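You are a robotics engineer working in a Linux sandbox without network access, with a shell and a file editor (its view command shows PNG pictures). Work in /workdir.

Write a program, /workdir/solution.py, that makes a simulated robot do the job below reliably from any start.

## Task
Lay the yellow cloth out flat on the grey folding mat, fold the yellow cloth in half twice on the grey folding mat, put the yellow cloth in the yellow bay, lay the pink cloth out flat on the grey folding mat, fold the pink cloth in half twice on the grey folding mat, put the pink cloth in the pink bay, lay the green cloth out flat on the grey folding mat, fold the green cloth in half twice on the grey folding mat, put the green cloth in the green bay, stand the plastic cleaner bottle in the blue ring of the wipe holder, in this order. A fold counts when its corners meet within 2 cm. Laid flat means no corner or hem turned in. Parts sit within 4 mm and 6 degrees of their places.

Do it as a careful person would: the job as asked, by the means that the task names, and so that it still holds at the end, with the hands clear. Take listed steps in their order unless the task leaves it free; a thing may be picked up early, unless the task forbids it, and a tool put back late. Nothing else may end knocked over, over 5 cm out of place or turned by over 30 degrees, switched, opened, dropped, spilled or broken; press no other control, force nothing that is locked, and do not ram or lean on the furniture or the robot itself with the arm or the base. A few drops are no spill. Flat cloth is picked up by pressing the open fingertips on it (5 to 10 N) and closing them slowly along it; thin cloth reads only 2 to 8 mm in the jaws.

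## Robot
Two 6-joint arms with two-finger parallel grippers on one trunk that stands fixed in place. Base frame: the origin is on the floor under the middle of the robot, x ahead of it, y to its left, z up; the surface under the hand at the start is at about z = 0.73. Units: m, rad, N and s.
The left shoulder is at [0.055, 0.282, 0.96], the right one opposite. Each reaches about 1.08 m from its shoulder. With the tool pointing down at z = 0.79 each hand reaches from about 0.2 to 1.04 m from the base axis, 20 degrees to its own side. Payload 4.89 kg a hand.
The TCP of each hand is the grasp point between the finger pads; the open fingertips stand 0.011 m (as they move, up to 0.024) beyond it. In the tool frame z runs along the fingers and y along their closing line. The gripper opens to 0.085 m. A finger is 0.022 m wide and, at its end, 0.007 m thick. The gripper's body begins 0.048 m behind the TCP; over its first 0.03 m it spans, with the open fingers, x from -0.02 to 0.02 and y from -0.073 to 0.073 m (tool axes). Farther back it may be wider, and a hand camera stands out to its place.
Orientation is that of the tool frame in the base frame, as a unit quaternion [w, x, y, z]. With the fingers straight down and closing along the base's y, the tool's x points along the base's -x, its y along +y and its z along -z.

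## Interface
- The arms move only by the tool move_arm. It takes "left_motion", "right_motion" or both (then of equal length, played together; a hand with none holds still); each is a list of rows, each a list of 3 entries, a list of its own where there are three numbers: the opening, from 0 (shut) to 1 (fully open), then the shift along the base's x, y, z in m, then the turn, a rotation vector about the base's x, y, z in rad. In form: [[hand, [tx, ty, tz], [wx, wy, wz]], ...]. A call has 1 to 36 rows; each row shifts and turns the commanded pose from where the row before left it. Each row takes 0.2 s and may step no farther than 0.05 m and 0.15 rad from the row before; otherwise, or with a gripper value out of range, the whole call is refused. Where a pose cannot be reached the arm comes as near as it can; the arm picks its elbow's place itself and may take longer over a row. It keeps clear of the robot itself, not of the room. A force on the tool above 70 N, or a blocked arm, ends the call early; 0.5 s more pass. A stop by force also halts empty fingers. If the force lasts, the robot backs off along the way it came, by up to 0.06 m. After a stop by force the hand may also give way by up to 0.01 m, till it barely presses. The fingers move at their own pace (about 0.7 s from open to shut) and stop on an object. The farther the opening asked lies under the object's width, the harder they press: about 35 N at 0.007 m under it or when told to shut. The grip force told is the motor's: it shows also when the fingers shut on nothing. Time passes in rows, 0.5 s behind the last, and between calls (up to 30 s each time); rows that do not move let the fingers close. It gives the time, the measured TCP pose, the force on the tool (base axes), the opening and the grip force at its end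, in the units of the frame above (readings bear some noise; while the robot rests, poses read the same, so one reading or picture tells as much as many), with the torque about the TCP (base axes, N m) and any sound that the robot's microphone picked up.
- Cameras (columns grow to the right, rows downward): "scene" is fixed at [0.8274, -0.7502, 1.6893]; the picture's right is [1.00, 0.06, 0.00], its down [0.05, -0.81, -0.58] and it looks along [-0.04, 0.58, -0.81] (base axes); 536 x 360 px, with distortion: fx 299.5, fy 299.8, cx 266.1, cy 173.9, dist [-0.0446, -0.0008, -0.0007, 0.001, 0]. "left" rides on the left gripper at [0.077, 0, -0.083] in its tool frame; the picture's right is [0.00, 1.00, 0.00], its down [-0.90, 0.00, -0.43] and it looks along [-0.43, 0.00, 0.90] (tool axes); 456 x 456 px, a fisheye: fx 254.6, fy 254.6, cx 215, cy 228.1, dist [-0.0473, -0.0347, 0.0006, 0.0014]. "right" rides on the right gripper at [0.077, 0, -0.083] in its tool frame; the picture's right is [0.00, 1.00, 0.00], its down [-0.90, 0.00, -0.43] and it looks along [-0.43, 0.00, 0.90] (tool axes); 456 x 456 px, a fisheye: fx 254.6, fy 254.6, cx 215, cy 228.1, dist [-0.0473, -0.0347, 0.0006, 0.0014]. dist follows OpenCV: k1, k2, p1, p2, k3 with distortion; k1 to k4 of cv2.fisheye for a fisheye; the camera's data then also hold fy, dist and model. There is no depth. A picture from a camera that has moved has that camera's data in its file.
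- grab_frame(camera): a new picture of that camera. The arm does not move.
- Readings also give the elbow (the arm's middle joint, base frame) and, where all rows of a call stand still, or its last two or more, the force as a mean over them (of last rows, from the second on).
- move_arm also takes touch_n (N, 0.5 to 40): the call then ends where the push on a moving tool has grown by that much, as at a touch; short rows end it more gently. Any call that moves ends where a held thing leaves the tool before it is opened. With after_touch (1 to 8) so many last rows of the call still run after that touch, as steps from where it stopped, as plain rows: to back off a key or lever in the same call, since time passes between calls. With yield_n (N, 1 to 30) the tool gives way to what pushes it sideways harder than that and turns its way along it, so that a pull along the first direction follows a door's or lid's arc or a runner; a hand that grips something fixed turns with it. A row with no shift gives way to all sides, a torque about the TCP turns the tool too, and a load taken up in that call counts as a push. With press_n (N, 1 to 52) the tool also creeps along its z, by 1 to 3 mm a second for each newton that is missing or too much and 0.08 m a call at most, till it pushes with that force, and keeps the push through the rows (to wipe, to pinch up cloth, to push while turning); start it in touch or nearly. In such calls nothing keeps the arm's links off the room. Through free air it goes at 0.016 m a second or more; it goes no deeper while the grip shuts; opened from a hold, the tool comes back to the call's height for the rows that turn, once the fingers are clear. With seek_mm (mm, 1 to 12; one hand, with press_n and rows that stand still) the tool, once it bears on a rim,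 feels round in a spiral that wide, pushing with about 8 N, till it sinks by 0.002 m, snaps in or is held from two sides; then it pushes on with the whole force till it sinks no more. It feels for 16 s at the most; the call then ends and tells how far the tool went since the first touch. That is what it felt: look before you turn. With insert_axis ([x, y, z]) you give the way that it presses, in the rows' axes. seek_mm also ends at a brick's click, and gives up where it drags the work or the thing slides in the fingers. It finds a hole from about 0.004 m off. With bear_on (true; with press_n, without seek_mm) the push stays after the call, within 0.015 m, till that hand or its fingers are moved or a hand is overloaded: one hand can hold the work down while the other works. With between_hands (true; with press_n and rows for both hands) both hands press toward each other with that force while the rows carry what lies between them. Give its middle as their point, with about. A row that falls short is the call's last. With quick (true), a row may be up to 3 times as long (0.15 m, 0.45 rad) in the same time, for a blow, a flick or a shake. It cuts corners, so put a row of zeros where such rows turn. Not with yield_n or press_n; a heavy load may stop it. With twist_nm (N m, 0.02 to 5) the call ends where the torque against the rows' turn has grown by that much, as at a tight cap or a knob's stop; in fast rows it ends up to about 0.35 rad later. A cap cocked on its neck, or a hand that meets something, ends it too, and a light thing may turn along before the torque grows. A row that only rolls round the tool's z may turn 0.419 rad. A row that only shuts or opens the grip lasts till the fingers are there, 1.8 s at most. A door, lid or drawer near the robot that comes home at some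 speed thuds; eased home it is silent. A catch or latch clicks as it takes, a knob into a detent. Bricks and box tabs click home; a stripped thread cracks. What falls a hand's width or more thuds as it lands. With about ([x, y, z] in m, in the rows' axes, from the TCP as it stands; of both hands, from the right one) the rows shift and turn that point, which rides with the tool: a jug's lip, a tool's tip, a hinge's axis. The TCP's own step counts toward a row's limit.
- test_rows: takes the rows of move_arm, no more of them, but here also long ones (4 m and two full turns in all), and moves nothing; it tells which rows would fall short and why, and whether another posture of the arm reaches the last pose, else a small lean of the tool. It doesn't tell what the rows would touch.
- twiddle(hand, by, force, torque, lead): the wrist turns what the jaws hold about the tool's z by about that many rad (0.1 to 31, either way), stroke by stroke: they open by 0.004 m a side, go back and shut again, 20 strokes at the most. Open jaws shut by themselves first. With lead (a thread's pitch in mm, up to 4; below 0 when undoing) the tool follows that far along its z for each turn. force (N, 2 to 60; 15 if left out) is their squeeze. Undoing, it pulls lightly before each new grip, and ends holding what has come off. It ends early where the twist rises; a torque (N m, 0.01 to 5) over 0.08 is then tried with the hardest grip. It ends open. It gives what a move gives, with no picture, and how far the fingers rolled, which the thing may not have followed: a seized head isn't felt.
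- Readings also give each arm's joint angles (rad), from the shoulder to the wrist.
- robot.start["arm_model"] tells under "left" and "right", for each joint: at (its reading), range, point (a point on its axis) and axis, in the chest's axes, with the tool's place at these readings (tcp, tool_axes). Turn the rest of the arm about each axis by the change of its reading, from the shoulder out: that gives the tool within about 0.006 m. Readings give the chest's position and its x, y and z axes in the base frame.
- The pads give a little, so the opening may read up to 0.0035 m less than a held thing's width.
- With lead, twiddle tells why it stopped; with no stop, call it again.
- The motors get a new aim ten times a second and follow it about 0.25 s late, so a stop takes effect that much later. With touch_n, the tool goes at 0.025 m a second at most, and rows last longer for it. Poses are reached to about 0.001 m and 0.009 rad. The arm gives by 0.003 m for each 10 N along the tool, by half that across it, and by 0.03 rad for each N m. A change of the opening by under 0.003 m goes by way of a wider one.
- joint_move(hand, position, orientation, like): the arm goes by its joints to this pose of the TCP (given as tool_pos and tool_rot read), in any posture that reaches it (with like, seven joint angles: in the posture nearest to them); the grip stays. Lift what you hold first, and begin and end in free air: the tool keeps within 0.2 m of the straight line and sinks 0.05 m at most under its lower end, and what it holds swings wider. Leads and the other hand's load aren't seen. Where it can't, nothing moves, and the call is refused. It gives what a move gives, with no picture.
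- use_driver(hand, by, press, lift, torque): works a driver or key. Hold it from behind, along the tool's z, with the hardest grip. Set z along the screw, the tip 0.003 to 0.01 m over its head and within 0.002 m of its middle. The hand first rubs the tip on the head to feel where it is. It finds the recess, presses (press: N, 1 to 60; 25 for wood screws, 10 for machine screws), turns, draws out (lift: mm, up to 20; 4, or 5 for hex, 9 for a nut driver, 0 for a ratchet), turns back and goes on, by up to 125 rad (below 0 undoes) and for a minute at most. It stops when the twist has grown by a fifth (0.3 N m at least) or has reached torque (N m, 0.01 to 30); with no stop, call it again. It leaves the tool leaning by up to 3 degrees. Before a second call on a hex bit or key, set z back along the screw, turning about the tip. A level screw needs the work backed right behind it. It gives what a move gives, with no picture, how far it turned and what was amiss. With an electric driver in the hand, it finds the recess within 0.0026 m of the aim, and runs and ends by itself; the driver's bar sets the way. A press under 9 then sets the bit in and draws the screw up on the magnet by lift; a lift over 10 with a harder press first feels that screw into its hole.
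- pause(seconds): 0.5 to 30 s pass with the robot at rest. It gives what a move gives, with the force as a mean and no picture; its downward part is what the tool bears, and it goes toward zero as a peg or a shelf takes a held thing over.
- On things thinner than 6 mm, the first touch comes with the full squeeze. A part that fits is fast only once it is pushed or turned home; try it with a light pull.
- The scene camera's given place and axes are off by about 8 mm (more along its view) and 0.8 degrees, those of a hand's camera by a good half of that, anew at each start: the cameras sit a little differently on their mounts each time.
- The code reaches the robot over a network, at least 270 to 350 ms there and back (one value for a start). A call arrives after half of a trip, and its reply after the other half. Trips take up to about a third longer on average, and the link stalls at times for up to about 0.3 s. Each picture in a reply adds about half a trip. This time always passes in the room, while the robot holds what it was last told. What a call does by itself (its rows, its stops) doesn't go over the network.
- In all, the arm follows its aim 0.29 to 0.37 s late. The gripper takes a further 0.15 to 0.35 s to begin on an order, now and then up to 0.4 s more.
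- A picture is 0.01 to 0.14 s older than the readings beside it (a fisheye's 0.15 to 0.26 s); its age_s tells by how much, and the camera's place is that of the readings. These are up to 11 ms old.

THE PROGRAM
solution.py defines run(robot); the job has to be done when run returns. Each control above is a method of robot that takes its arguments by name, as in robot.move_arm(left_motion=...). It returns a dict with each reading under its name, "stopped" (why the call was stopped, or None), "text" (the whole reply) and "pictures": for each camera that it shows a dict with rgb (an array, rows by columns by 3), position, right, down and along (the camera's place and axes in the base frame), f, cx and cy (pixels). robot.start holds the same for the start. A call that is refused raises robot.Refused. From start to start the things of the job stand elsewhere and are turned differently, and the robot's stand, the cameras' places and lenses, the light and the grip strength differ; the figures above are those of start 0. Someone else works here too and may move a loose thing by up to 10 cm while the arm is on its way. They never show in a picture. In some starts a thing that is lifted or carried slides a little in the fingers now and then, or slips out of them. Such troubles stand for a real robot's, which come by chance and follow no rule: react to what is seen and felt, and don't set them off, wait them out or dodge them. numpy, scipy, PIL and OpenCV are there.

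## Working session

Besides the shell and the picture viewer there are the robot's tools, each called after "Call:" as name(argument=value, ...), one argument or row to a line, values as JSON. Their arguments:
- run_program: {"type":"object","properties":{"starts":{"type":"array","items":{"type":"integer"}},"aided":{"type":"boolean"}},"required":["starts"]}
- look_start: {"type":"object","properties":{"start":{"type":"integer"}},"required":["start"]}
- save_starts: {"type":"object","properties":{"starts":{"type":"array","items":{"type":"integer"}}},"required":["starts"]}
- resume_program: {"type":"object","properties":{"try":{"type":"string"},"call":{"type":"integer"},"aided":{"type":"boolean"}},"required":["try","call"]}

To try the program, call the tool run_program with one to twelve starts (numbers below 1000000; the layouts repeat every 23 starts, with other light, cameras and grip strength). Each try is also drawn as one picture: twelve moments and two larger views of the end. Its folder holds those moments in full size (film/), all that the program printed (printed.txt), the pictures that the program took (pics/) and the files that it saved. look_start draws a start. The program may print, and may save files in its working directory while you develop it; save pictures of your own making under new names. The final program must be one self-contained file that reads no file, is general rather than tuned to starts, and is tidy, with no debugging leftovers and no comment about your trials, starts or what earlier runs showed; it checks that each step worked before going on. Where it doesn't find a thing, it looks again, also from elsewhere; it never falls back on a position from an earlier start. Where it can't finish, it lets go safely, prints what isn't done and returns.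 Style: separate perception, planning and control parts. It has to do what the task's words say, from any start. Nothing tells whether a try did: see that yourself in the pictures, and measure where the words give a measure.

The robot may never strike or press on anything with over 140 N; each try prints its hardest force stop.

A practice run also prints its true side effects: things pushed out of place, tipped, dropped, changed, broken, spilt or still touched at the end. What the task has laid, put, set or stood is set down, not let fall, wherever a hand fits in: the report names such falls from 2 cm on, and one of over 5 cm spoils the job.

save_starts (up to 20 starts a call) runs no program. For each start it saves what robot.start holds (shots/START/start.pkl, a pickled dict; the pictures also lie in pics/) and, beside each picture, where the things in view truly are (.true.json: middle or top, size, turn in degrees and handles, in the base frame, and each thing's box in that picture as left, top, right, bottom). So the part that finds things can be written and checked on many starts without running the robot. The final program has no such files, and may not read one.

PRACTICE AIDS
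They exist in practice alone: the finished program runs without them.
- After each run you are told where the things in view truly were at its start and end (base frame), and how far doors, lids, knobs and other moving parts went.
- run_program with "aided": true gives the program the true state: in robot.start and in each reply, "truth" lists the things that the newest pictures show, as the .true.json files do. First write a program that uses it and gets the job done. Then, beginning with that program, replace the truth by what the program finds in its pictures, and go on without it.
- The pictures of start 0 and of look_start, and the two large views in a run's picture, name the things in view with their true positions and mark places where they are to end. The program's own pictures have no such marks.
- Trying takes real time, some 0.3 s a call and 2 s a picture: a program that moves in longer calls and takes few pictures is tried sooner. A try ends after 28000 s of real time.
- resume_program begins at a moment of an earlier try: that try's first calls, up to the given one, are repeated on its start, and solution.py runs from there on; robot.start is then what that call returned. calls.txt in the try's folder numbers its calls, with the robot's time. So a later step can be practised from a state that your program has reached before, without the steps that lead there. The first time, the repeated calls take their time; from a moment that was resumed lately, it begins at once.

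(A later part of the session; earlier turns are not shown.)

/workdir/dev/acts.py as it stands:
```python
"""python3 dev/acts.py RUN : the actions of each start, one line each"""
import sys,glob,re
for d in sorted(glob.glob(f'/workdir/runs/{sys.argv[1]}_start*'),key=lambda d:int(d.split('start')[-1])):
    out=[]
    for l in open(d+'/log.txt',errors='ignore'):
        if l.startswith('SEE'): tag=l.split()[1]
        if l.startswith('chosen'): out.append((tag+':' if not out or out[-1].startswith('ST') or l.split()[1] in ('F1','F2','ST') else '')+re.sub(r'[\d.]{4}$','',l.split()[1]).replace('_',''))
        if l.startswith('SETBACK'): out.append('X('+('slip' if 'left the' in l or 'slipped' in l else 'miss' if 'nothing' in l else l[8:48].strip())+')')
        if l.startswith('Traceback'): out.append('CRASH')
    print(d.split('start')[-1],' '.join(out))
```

Call:
run_program(
  starts=[59,60,61,62,63,64,65,66,67,68,69,70],
)

```text
start 59: the program ran to its end; ended at 2515 s after 924 calls; force stops 1, the hardest at 70 N; side effects: none; picture: runs/016_start59/film.png
truly, at the start (base frame, m): yellow cloth middle [0.764, 0.237, 0.749]; grey folding mat top [0.795, -0.055, 0.733], turned -90.0 degrees; yellow bay top [0.903, -0.335, 0.735], turned -90.0 degrees; pink cloth middle [0.954, 0.206, 0.748]; pink bay top [0.725, -0.335, 0.735], turned -90.0 degrees; green cloth middle [0.814, 0.395, 0.746]; green bay top [0.725, -0.513, 0.735], turned -90.0 degrees; plastic cleaner bottle middle [1.056, -0.204, 0.804], turned -110.0 degrees
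truly, at the end (base frame, m): yellow cloth middle [0.783, -0.026, 0.741]; grey folding mat top [0.795, -0.055, 0.733], turned -90.0 degrees; yellow bay top [0.903, -0.335, 0.735], turned -90.0 degrees; pink cloth middle [0.954, 0.206, 0.748]; pink bay top [0.725, -0.335, 0.735], turned -90.0 degrees; green cloth middle [0.814, 0.395, 0.746]; green bay top [0.725, -0.513, 0.735], turned -90.0 degrees; plastic cleaner bottle middle [1.056, -0.204, 0.804], turned -110.0 degrees; sample cup middle [0.88, 0.65, 1.13], turned 180.0 degrees
Stopped, as the yellow cloth would not lie as it should. Not done: the yellow cloth is not folded and in its bay; the pink cloth is not folded and in its bay; the green cloth is not folded and in its bay; the bottle is not in its ring.

start 60: the program ran to its end; ended at 2798 s after 1045 calls; force stops 0; side effects: none; picture: runs/016_start60/film.png
truly, at the start (base frame, m): yellow cloth middle [0.764, 0.237, 0.749]; grey folding mat top [0.795, -0.055, 0.733], turned -90.0 degrees; yellow bay top [0.903, -0.335, 0.735], turned -90.0 degrees; pink cloth middle [0.952, 0.2, 0.752]; pink bay top [0.725, -0.335, 0.735], turned -90.0 degrees; green cloth middle [0.814, 0.395, 0.746]; green bay top [0.725, -0.513, 0.735], turned -90.0 degrees; plastic cleaner bottle middle [1.057, -0.088, 0.804], turned -114.0 degrees; sample cup middle [0.88, 0.65, 1.13], turned 180.0 degrees
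truly, at the end (base frame, m): yellow cloth middle [0.903, -0.334, 0.742]; grey folding mat top [0.795, -0.055, 0.733], turned -90.0 degrees; yellow bay top [0.903, -0.335, 0.735], turned -90.0 degrees; pink cloth middle [0.724, -0.313, 0.742]; pink bay top [0.725, -0.335, 0.735], turned -90.0 degrees; green cloth middle [0.814, 0.395, 0.746]; green bay top [0.725, -0.513, 0.735], turned -90.0 degrees; plastic cleaner bottle middle [1.057, -0.088, 0.804], turned -114.0 degrees; sample cup middle [0.88, 0.65, 1.13], turned 180.0 degrees
time cap

start 61: the program ran to its end; ended at 2088 s after 776 calls; force stops 0; side effects: none; picture: runs/016_start61/film.png
truly, at the start (base frame, m): yellow cloth middle [0.726, 0.2, 0.743]; grey folding mat top [0.795, -0.055, 0.733], turned -90.0 degrees; yellow bay top [0.903, -0.335, 0.735], turned -90.0 degrees; pink cloth middle [0.964, 0.201, 0.75]; pink bay top [0.725, -0.335, 0.735], turned -90.0 degrees; green cloth middle [0.814, 0.395, 0.746]; green bay top [0.725, -0.513, 0.735], turned -90.0 degrees; plastic cleaner bottle middle [1.064, -0.291, 0.804], turned 104.0 degrees
truly, at the end (base frame, m): yellow cloth middle [0.664, -0.058, 0.726]; grey folding mat top [0.795, -0.055, 0.733], turned -90.0 degrees; yellow bay top [0.903, -0.335, 0.735], turned -90.0 degrees; pink cloth middle [0.964, 0.201, 0.75]; pink bay top [0.725, -0.335, 0.735], turned -90.0 degrees; green cloth middle [0.814, 0.395, 0.746]; green bay top [0.725, -0.513, 0.735], turned -90.0 degrees; plastic cleaner bottle middle [1.064, -0.291, 0.804], turned 104.0 degrees; sample cup middle [0.88, 0.65, 1.13], turned 180.0 degrees
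Stopped, as the yellow cloth would not lie as it should. Not done: the yellow cloth is not folded and in its bay; the pink cloth is not folded and in its bay; the green cloth is not folded and in its bay; the bottle is not in its ring.

start 62: the program ran to its end; ended at 2285 s after 888 calls; force stops 1, the hardest at 70 N; side effects: none; picture: runs/016_start62/film.png
truly, at the start (base frame, m): yellow cloth middle [0.764, 0.237, 0.749]; grey folding mat top [0.795, -0.055, 0.733], turned -90.0 degrees; yellow bay top [0.903, -0.335, 0.735], turned -90.0 degrees; pink cloth middle [0.977, 0.212, 0.748]; pink bay top [0.725, -0.335, 0.735], turned -90.0 degrees; green cloth middle [0.814, 0.395, 0.746]; green bay top [0.725, -0.513, 0.735], turned -90.0 degrees; plastic cleaner bottle middle [1.058, -0.107, 0.804], turned -168.0 degrees
truly, at the end (base frame, m): yellow cloth middle [0.828, -0.027, 0.739]; grey folding mat top [0.795, -0.055, 0.733], turned -90.0 degrees; yellow bay top [0.903, -0.335, 0.735], turned -90.0 degrees; pink cloth middle [0.977, 0.212, 0.748]; pink bay top [0.725, -0.335, 0.735], turned -90.0 degrees; green cloth middle [0.814, 0.395, 0.746]; green bay top [0.725, -0.513, 0.735], turned -90.0 degrees; plastic cleaner bottle middle [1.058, -0.107, 0.804], turned -168.0 degrees; sample cup middle [0.88, 0.65, 1.13], turned 180.0 degrees
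Stopped, as the yellow cloth would not lie as it should. Not done: the yellow cloth is not folded and in its bay; the pink cloth is not folded and in its bay; the green cloth is not folded and in its bay; the bottle is not in its ring.

start 63: the program ran to its end; ended at 2088 s after 789 calls; force stops 2, the hardest at 70 N; side effects: none; picture: runs/016_start63/film.png
truly, at the start (base frame, m): yellow cloth middle [0.764, 0.237, 0.749]; grey folding mat top [0.795, -0.055, 0.733], turned -90.0 degrees; yellow bay top [0.903, -0.335, 0.735], turned -90.0 degrees; pink cloth middle [0.951, 0.17, 0.746]; pink bay top [0.725, -0.335, 0.735], turned -90.0 degrees; green cloth middle [0.814, 0.395, 0.746]; green bay top [0.725, -0.513, 0.735], turned -90.0 degrees; plastic cleaner bottle middle [1.103, -0.228, 0.804], turned -120.0 degrees
truly, at the end (base frame, m): yellow cloth middle [0.672, 0.129, 0.751]; grey folding mat top [0.795, -0.055, 0.733], turned -90.0 degrees; yellow bay top [0.903, -0.335, 0.735], turned -90.0 degrees; pink cloth middle [0.951, 0.171, 0.745]; pink bay top [0.725, -0.335, 0.735], turned -90.0 degrees; green cloth middle [0.814, 0.395, 0.746]; green bay top [0.725, -0.513, 0.735], turned -90.0 degrees; plastic cleaner bottle middle [1.103, -0.228, 0.804], turned -120.0 degrees; sample cup middle [0.88, 0.65, 1.13], turned 180.0 degrees
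Stopped, as the yellow cloth would not lie as it should. Not done: the yellow cloth is not folded and in its bay; the pink cloth is not folded and in its bay; the green cloth is not folded and in its bay; the bottle is not in its ring.

start 64: the program ran to its end; ended at 2301 s after 865 calls; force stops 0; side effects: none; picture: runs/016_start64/film.png
truly, at the start (base frame, m): yellow cloth middle [0.764, 0.237, 0.749]; grey folding mat top [0.795, -0.055, 0.733], turned -90.0 degrees; yellow bay top [0.903, -0.335, 0.735], turned -90.0 degrees; pink cloth middle [0.931, 0.229, 0.746]; pink bay top [0.725, -0.335, 0.735], turned -90.0 degrees; green cloth middle [0.814, 0.395, 0.746]; green bay top [0.725, -0.513, 0.735], turned -90.0 degrees; plastic cleaner bottle middle [1.045, -0.179, 0.804], turned -48.0 degrees
truly, at the end (base frame, m): yellow cloth middle [0.778, -0.057, 0.735]; grey folding mat top [0.795, -0.055, 0.733], turned -90.0 degrees; yellow bay top [0.903, -0.335, 0.735], turned -90.0 degrees; pink cloth middle [0.931, 0.229, 0.746]; pink bay top [0.725, -0.335, 0.735], turned -90.0 degrees; green cloth middle [0.814, 0.395, 0.746]; green bay top [0.725, -0.513, 0.735], turned -90.0 degrees; plastic cleaner bottle middle [1.045, -0.179, 0.804], turned -48.0 degrees; sample cup middle [0.88, 0.65, 1.13], turned 180.0 degrees
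Stopped, as the yellow cloth would not lie as it should. Not done: the yellow cloth is not folded and in its bay; the pink cloth is not folded and in its bay; the green cloth is not folded and in its bay; the bottle is not in its ring.

start 65: the program ran to its end; ended at 2301 s after 893 calls; force stops 0; side effects: none; picture: runs/016_start65/film.png
truly, at the start (base frame, m): yellow cloth middle [0.764, 0.237, 0.749]; grey folding mat top [0.795, -0.055, 0.733], turned -90.0 degrees; yellow bay top [0.903, -0.335, 0.735], turned -90.0 degrees; pink cloth middle [0.979, 0.197, 0.746]; pink bay top [0.725, -0.335, 0.735], turned -90.0 degrees; green cloth middle [0.814, 0.395, 0.746]; green bay top [0.725, -0.513, 0.735], turned -90.0 degrees; plastic cleaner bottle middle [1.084, -0.19, 0.804], turned -58.0 degrees
truly, at the end (base frame, m): yellow cloth middle [0.731, 0.008, 0.744]; grey folding mat top [0.795, -0.055, 0.733], turned -90.0 degrees; yellow bay top [0.903, -0.335, 0.735], turned -90.0 degrees; pink cloth middle [0.979, 0.197, 0.746]; pink bay top [0.725, -0.335, 0.735], turned -90.0 degrees; green cloth middle [0.814, 0.395, 0.746]; green bay top [0.725, -0.513, 0.735], turned -90.0 degrees; plastic cleaner bottle middle [1.084, -0.19, 0.804], turned -58.0 degrees; sample cup middle [0.88, 0.65, 1.13], turned 180.0 degrees
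Stopped, as the yellow cloth would not lie as it should. Not done: the yellow cloth is not folded and in its bay; the pink cloth is not folded and in its bay; the green cloth is not folded and in its bay; the bottle is not in its ring.

start 66: the program ran to its end; ended at 2586 s after 960 calls; force stops 0; side effects: none; picture: runs/016_start66/film.png
truly, at the start (base frame, m): yellow cloth middle [0.764, 0.237, 0.749]; grey folding mat top [0.795, -0.055, 0.733], turned -90.0 degrees; yellow bay top [0.903, -0.335, 0.735], turned -90.0 degrees; pink cloth middle [0.94, 0.209, 0.75]; pink bay top [0.725, -0.335, 0.735], turned -90.0 degrees; green cloth middle [0.814, 0.395, 0.746]; green bay top [0.725, -0.513, 0.735], turned -90.0 degrees; plastic cleaner bottle middle [1.069, -0.321, 0.804], turned -18.0 degrees; sample cup middle [0.88, 0.65, 1.13], turned 180.0 degrees; sample cup middle [0.97, 0.64, 1.13], turned 180.0 degrees
truly, at the end (base frame, m): yellow cloth middle [0.777, -0.053, 0.735]; grey folding mat top [0.795, -0.055, 0.733], turned -90.0 degrees; yellow bay top [0.903, -0.335, 0.735], turned -90.0 degrees; pink cloth middle [0.94, 0.209, 0.75]; pink bay top [0.725, -0.335, 0.735], turned -90.0 degrees; green cloth middle [0.814, 0.395, 0.746]; green bay top [0.725, -0.513, 0.735], turned -90.0 degrees; plastic cleaner bottle middle [1.069, -0.321, 0.804], turned -18.0 degrees; sample cup middle [0.88, 0.65, 1.13], turned 180.0 degrees
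Stopped, as the yellow cloth would not lie as it should. Not done: the yellow cloth is not folded and in its bay; the pink cloth is not folded and in its bay; the green cloth is not folded and in its bay; the bottle is not in its ring.

start 67: the program ran to its end; ended at 2000 s after 773 calls; force stops 1, the hardest at 70 N; side effects: none; picture: runs/016_start67/film.png
truly, at the start (base frame, m): yellow cloth middle [0.764, 0.237, 0.749]; grey folding mat top [0.795, -0.055, 0.733], turned -90.0 degrees; yellow bay top [0.903, -0.335, 0.735], turned -90.0 degrees; pink cloth middle [0.928, 0.181, 0.75]; pink bay top [0.725, -0.335, 0.735], turned -90.0 degrees; green cloth middle [0.814, 0.395, 0.746]; green bay top [0.725, -0.513, 0.735], turned -90.0 degrees; plastic cleaner bottle middle [1.071, -0.153, 0.804], turned -159.0 degrees; sample cup middle [0.88, 0.65, 1.13], turned 180.0 degrees
truly, at the end (base frame, m): yellow cloth middle [0.777, -0.054, 0.735]; grey folding mat top [0.795, -0.055, 0.733], turned -90.0 degrees; yellow bay top [0.903, -0.335, 0.735], turned -90.0 degrees; pink cloth middle [0.928, 0.181, 0.75]; pink bay top [0.725, -0.335, 0.735], turned -90.0 degrees; green cloth middle [0.814, 0.395, 0.746]; green bay top [0.725, -0.513, 0.735], turned -90.0 degrees; plastic cleaner bottle middle [1.071, -0.153, 0.804], turned -159.0 degrees; sample cup middle [0.88, 0.65, 1.13], turned 180.0 degrees
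Stopped, as the yellow cloth would not lie as it should. Not done: the yellow cloth is not folded and in its bay; the pink cloth is not folded and in its bay; the green cloth is not folded and in its bay; the bottle is not in its ring.

start 68: the program ran to its end; ended at 2210 s after 827 calls; force stops 1, the hardest at 70 N; side effects: none; picture: runs/016_start68/film.png
truly, at the start (base frame, m): yellow cloth middle [0.711, 0.199, 0.747]; grey folding mat top [0.795, -0.055, 0.733], turned -90.0 degrees; yellow bay top [0.903, -0.335, 0.735], turned -90.0 degrees; pink cloth middle [0.927, 0.189, 0.746]; pink bay top [0.725, -0.335, 0.735], turned -90.0 degrees; green cloth middle [0.814, 0.395, 0.746]; green bay top [0.725, -0.513, 0.735], turned -90.0 degrees; plastic cleaner bottle middle [1.052, -0.161, 0.804], turned 36.0 degrees; sample cup middle [0.88, 0.65, 1.13], turned 180.0 degrees; sample cup middle [0.97, 0.64, 1.13], turned 180.0 degrees
truly, at the end (base frame, m): yellow cloth middle [0.795, -0.053, 0.736]; grey folding mat top [0.795, -0.055, 0.733], turned -90.0 degrees; yellow bay top [0.903, -0.335, 0.735], turned -90.0 degrees; pink cloth middle [0.927, 0.189, 0.746]; pink bay top [0.725, -0.335, 0.735], turned -90.0 degrees; green cloth middle [0.814, 0.395, 0.746]; green bay top [0.725, -0.513, 0.735], turned -90.0 degrees; plastic cleaner bottle middle [1.052, -0.161, 0.804], turned 36.0 degrees; sample cup middle [0.88, 0.65, 1.13], turned 180.0 degrees
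Stopped, as the yellow cloth would not lie as it should. Not done: the yellow cloth is not folded and in its bay; the pink cloth is not folded and in its bay; the green cloth is not folded and in its bay; the bottle is not in its ring.

start 69: the program ran to its end; ended at 1890 s after 738 calls; force stops 1, the hardest at 70 N; side effects: none; picture: runs/016_start69/film.png
truly, at the start (base frame, m): yellow cloth middle [0.764, 0.237, 0.749]; grey folding mat top [0.795, -0.055, 0.733], turned -90.0 degrees; yellow bay top [0.903, -0.335, 0.735], turned -90.0 degrees; pink cloth middle [0.939, 0.2, 0.747]; pink bay top [0.725, -0.335, 0.735], turned -90.0 degrees; green cloth middle [0.814, 0.395, 0.746]; green bay top [0.725, -0.513, 0.735], turned -90.0 degrees; plastic cleaner bottle middle [1.09, -0.19, 0.804], turned 61.0 degrees; sample cup middle [0.88, 0.65, 1.13], turned 180.0 degrees
truly, at the end (base frame, m): yellow cloth middle [0.645, -0.079, 0.72]; grey folding mat top [0.795, -0.055, 0.733], turned -90.0 degrees; yellow bay top [0.903, -0.335, 0.735], turned -90.0 degrees; pink cloth middle [0.939, 0.2, 0.747]; pink bay top [0.725, -0.335, 0.735], turned -90.0 degrees; green cloth middle [0.814, 0.395, 0.746]; green bay top [0.725, -0.513, 0.735], turned -90.0 degrees; plastic cleaner bottle middle [1.09, -0.19, 0.804], turned 61.0 degrees; sample cup middle [0.88, 0.65, 1.13], turned 180.0 degrees
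Stopped, as the yellow cloth would not lie as it should. Not done: the yellow cloth is not folded and in its bay; the pink cloth is not folded and in its bay; the green cloth is not folded and in its bay; the bottle is not in its ring.

start 70: the program ran to its end; ended at 2218 s after 844 calls; force stops 0; side effects: none; picture: runs/016_start70/film.png
truly, at the start (base frame, m): yellow cloth middle [0.72, 0.205, 0.744]; grey folding mat top [0.795, -0.055, 0.733], turned -90.0 degrees; yellow bay top [0.903, -0.335, 0.735], turned -90.0 degrees; pink cloth middle [0.978, 0.183, 0.748]; pink bay top [0.725, -0.335, 0.735], turned -90.0 degrees; green cloth middle [0.814, 0.395, 0.746]; green bay top [0.725, -0.513, 0.735], turned -90.0 degrees; plastic cleaner bottle middle [1.058, -0.077, 0.804], turned 41.0 degrees; sample cup middle [0.88, 0.65, 1.13], turned 180.0 degrees
truly, at the end (base frame, m): yellow cloth middle [0.735, -0.033, 0.744]; grey folding mat top [0.795, -0.055, 0.733], turned -90.0 degrees; yellow bay top [0.903, -0.335, 0.735], turned -90.0 degrees; pink cloth middle [0.978, 0.183, 0.748]; pink bay top [0.725, -0.335, 0.735], turned -90.0 degrees; green cloth middle [0.814, 0.395, 0.746]; green bay top [0.725, -0.513, 0.735], turned -90.0 degrees; plastic cleaner bottle middle [1.058, -0.077, 0.804], turned 41.0 degrees; sample cup middle [0.88, 0.65, 1.13], turned 180.0 degrees
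Stopped, as the yellow cloth would not lie as it should. Not done: the yellow cloth is not folded and in its bay; the pink cloth is not folded and in its bay; the green cloth is not folded and in its bay; the bottle is not in its ring.
```

```bash
cd /workdir; python3 dev/acts.py 016 | cut -c1-600 | head -60; grep -h SETBACK runs/016_start*/log.txt | cut -c1-100 | sed 's/^[0-9. ]*//' | sort | uniq -c | sort -rn | head -30
```

```text
59 y0:T T S P2V TOW X(stopped in row 14 (left hand): the force) TOW P2V X(the cloth might slide off the table) S S S S S S S S S S P1 RUB33 P2V TOW RUB14 y22:F1 y23:F2 y24:ST C S X(the fingers did not get hold of the clot) S P2V TOW y30:F1 y31:F2 y32:ST T T K P2 P2D TOW P2V TOW y41:F1 y42:F2 T S P1 P2D TOW RUB25 y49:F1 y50:F2 y51:ST T T T T T S P2D TOW P2V TOW y62:F1 y63:F2 y64:ST T T S S X(the fingers did not get hold of the clot) T P2 P2D TOW RUB13 y74:F1 y75:F2 X(the fingers did not get hold of the clot) P2 K P1 X(slip) P0 X(slip) T T S S T
60 y0:T T K X(the fingers did not get hold of the clot) K P1 P1 P2D TOW P2V TOW RUB11 y11:F1 y12:F2 y13:ST T T S P2 P2D TOW y20:F1 y21:F2 X(the fingers did not get hold of the clot) S P2V TOW y25:F1 y26:F2 y27:ST T T S P1 P1 P1 P2D TOW RUB19 P2V TOW P2V TOW y41:F1 y42:F2 X(the fingers did not get hold of the clot) S P1 P2V TOW y47:F1 y48:F2 y49:ST T S S P2V TOW P2V TOW RUB11 P2V TOW p60:F1 p61:F2 T K K P2D TOW RUB14 p68:F1 p69:F2 p70:ST T T T S P1 P1 P2D TOW P2V TOW RUB11 p82:F1 p83:F2 p84:ST T T K P2 P2D TOW p91:F1 p92:F2 p93:ST
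61 y0:S K P2V TOW RUB7 y5:F1 P2 P2D TOW y9:F1 y10:F2 y11:ST T T K S P2 P2V TOW y19:F1 y20:F2 X(slip) P2 S X(slip) S P0 P1 P1 X(slip) S P1 P2D TOW y31:F1 y32:F2 y33:ST T T K P2D TOW y39:F1 y40:F2 y41:ST T S X(slip) P2 P1 P2D TOW y48:F1 K P2D TOW RUB11 RUB11 P2V TOW P2V TOW RUB11 RUB8 P2V TOW P2V TOW RUB11 RUB11 P2V TOW P2V TOW RUB11 P2V TOW P2V TOW RUB11 RUB11 P2V TOW P2V TOW RUB11 P2V TOW P2V
62 y0:T S P2 P2V TOW y5:F1 y6:F2 y7:ST T T S S P2D TOW y14:F1 y15:F2 y16:ST T S S RUB18 P2V TOW y23:F1 y24:F2 y25:ST T T T S P1 S P1 S K T S T T S S S P1 P2D TOW RUB18 P2V TOW RUB12 P2V TOW RUB11 P2V TOW P1 P2D TOW P2V TOW y59:F1 y60:F2 T S S P1 P2D TOW RUB13 RUB11 P2V TOW P2V TOW y73:F1 y74:F2 X(stopped in row 4 (right hand): the force) P1 P2 P2D TOW y79:F1 y80:F2 y81:ST C T S
63 y0:T S P1 P2V X(the cloth might slide off the table) P1 P2V TOW y7:F1 y8:F2 y9:ST T T T S P1 S S P1 P2V TOW RUB12 y21:F1 y22:F2 T S K P1 P2V TOW P2V TOW RUB19 P2V TOW RUB11 y35:F1 y36:F2 y37:ST T T S P2 X(slip) S X(slip) S X(slip) T X(slip) P1 X(slip) S X(slip) S X(stopped in row 8 (right hand): the force) X(slip) T X(slip) S X(slip) X(slip) T X(slip) S X(slip) X(slip) T X(slip) S X(slip) X(slip) P1 X(slip) S X(slip) T X(slip) T X(slip) T X(slip) T X(slip) T X(slip) P1 X(stopped in row 17 (right hand): the forc) X(slip) S X(slip) T X(slip) T X(slip) T X(slip) T X(slip) T X(slip) S X(slip) X
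64 y0:T S P1 P2D TOW RUB8 y6:F1 y7:F2 T K S P2V X(the cloth might slide off the table) P1 X(the fingers did not get hold of the clot) T S P2D TOW RUB12 y18:F1 y19:F2 X(the fingers did not get hold of the clot) X(slip) P2 P2D TOW RUB11 RUB11 P2V TOW y28:F1 y29:F2 T S P1 P2V TOW RUB11 y36:F1 y37:F2 y38:ST T T K P2D TOW P1 P2D TOW P2V TOW RUB11 y50:F1 y51:F2 T S S P2D X(the fingers did not get hold of the clot) P1 P2V TOW P2V TOW RUB11 P2V TOW y64:F1 y65:F2 y66:ST T T S S P2D TOW P2V TOW y75:F1 y76:F2 y77:ST T T S S P2D TOW RUB13
65 y0:T T T S P1 P2D TOW y7:F1 y8:F2 y9:ST T T T X(slip) T T T S P1 P2V TOW P2V TOW y22:F1 y23:F2 y24:ST T T S RUB33 P1 RUB24 RUB24 P2D TOW P1 P2D TOW P2V TOW P2V TOW P2V TOW y43:F1 y44:F2 X(the fingers did not get hold of the clot) S P2D TOW y48:F1 y49:F2 X(the fingers did not get hold of the clot) S S P1 P2V TOW RUB18 P2V TOW y58:F1 y59:F2 y60:ST T T T P0 P2D TOW RUB6 y68:F1 y69:F2 y70:ST T T T T T P1 P2D TOW P2V TOW y81:F1 y82:F2 y83:ST T
66 y0:T T X(the fingers did not get hold of the clot) S P1 P2D TOW y6:F1 y7:F2 y8:ST T S T S K P2V TOW y16:F1 y17:F2 T T P2 P2V TOW y23:F1 y24:F2 T S X(slip) K X(slip) K K P2 P2V TOW y33:F1 y34:F2 y35:ST T T S P2 P2D TOW y42:F1 y43:F2 y44:ST C S X(the fingers did not get hold of the clot) T S P2 S T S T T K K P1 P2V S P2D TOW y62:F1 y63:F2 y64:ST T T S K K K P1 P2D TOW RUB16 y75:F1 y76:F2 y77:ST T T S P0 P2D TOW RUB11
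67 y0:T T S P1 P2D TOW RUB19 y7:F1 y8:F2 y9:ST T T P2 P2D TOW RUB8 y16:F1 S P1 K P2V TOW RUB14 y23:F1 y24:F2 y25:ST T T S T S K P2 P1 P2D TOW P2V TOW y38:F1 y39:F2 y40:ST T T T T S S T T S P1 P2D TOW P2V TOW P2V TOW P2V TOW RUB13 RUB11 P2V TOW P2V TOW X(stopped in row 12 (right hand): the forc) TOW RUB13 RUB11 P2V TOW P2V TOW RUB11 RUB14 P2V TOW P2V TOW RUB11 RUB9 P2V TOW P2V TOW RUB11
68 y0:T S P1 P0 P2D TOW P2V TOW y8:F1 y9:F2 T T S S K P1 P2V TOW P2V TOW RUB12 y21:F1 y22:F2 X(the fingers did not get hold of the clot) P1 P2V TOW y26:F1 y27:F2 y28:ST T T P1 P2V TOW P2V TOW y36:F1 y37:F2 T T T T T K S K P2D P1 P2D TOW RUB11 y51:F1 y52:F2 y53:ST T T S S P2V TOW y60:F1 S P1 K K P2V TOW RUB24 P2V TOW RUB23 RUB22 P2V TOW X(stopped in row 13 (right hand): the forc) TOW RUB22 RUB21 RUB21 P2V X(slip) P2V P2 P2D X(slip) K P1 P1
69 y0:T T X(slip) T T S K X(slip) K P2D TOW y9:F1 y10:F2 X(stopped in row 4 (right hand): the force) P2 P2D TOW RUB11 P2V TOW RUB11 RUB14 P2V TOW P2V TOW RUB17 RUB16 P2V TOW P2V TOW P2V TOW P2V TOW P2V TOW P2V TOW RUB15 RUB13 P2V TOW P2V TOW y43:F1 y44:F2 y45:ST T T S P1 S P2V TOW RUB18 P2V TOW P2V TOW RUB18 RUB14 P2V TOW P2V TOW P2V TOW P2V TOW y68:F1 S X(slip) K S P2D TOW RUB11 RUB11 y76:F1 y77:F2 y78:ST T T T S S P2V
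70 y0:T S P1 P2V TOW y5:F1 y6:F2 y7:ST T T S P1 K P1 P2V TOW P2V TOW RUB16 P2V TOW y21:F1 y22:F2 y23:ST T T T S K P2V TOW RUB11 P2V TOW P2V TOW RUB12 P2V TOW P2V TOW P2V TOW P2V TOW P2V TOW P2V TOW P2V TOW RUB11 P2V TOW y54:F1 P2 P2D TOW y58:F1 y59:F2 y60:ST T S P1 P2V TOW P2V TOW y68:F1 y69:F2 T S S P1 P2V TOW RUB11 y77:F1 y78:F2 y79:ST T T T S K
     15 SETBACK the fingers did not get hold of the cloth
      7 SETBACK stopped in row 8 (right hand): the held thing left the tool; the commanded pose is now the m
      4 SETBACK stopped in row 9 (right hand): the held thing left the tool; the commanded pose is now the m
      4 SETBACK stopped in row 9 (left hand): the held thing left the tool; the commanded pose is now the me
      3 SETBACK the cloth might slide off the table
      3 SETBACK stopped in row 8 (left hand): the held thing left the tool; the commanded pose is now the me
      3 SETBACK stopped in row 3 (right hand): the held thing left the tool; the commanded pose is now the m
      3 SETBACK stopped in row 14 (right hand): the held thing left the tool; the commanded pose is now the 
      3 SETBACK stopped in row 11 (left hand): the held thing left the tool; the commanded pose is now the m
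      2 SETBACK the cloth slipped out
      2 SETBACK stopped in row 6 (left hand): the held thing left the tool; the commanded pose is now the me
      2 SETBACK stopped in row 5 (left hand): the held thing left the tool; the commanded pose is now the me
      2 SETBACK stopped in row 4 (right hand): the force on the tool passed its limit at 70 N (the readings 
      2 SETBACK stopped in row 13 (left hand): the held thing left the tool; the commanded pose is now the m
      2 SETBACK stopped in row 12 (right hand): the held thing left the tool; the commanded pose is now the 
      2 SETBACK stopped in row 12 (left hand): the held thing left the tool; the commanded pose is now the m
      2 SETBACK stopped in row 11 (right hand): the held thing left the tool; the commanded pose is now the 
      2 SETBACK stopped in row 1 (left hand): the held thing left the tool; the commanded pose is now the me
      1 SETBACK stopped in row 8 (right hand): the force on the tool passed its limit at 70 N (the readings 
      1 SETBACK stopped in row 7 (right hand): the held thing left the tool; the commanded pose is now the m
      1 SETBACK stopped in row 4 (left hand): the held thing left the tool; the commanded pose is now the me
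      1 SETBACK stopped in row 20 (right hand): the held thing left the tool; the commanded pose is now the 
      1 SETBACK stopped in row 2 (right hand): the held thing left the tool; the commanded pose is now the m
      1 SETBACK stopped in row 19 (right hand): the held thing left the tool; the commanded pose is now the 
      1 SETBACK stopped in row 18 (left hand): the held thing left the tool; the commanded pose is now the m
      1 SETBACK stopped in row 17 (right hand): the held thing left the tool; the commanded pose is now the 
      1 SETBACK stopped in row 17 (right hand): the force on the tool passed its limit at 70 N (the readings
      1 SETBACK stopped in row 17 (left hand): the held thing left the tool; the commanded pose is now the m
      1 SETBACK stopped in row 16 (left hand): the held thing left the tool; the commanded pose is now the m
      1 SETBACK stopped in row 15 (left hand): the held thing left the tool; the commanded pose is now the m
```

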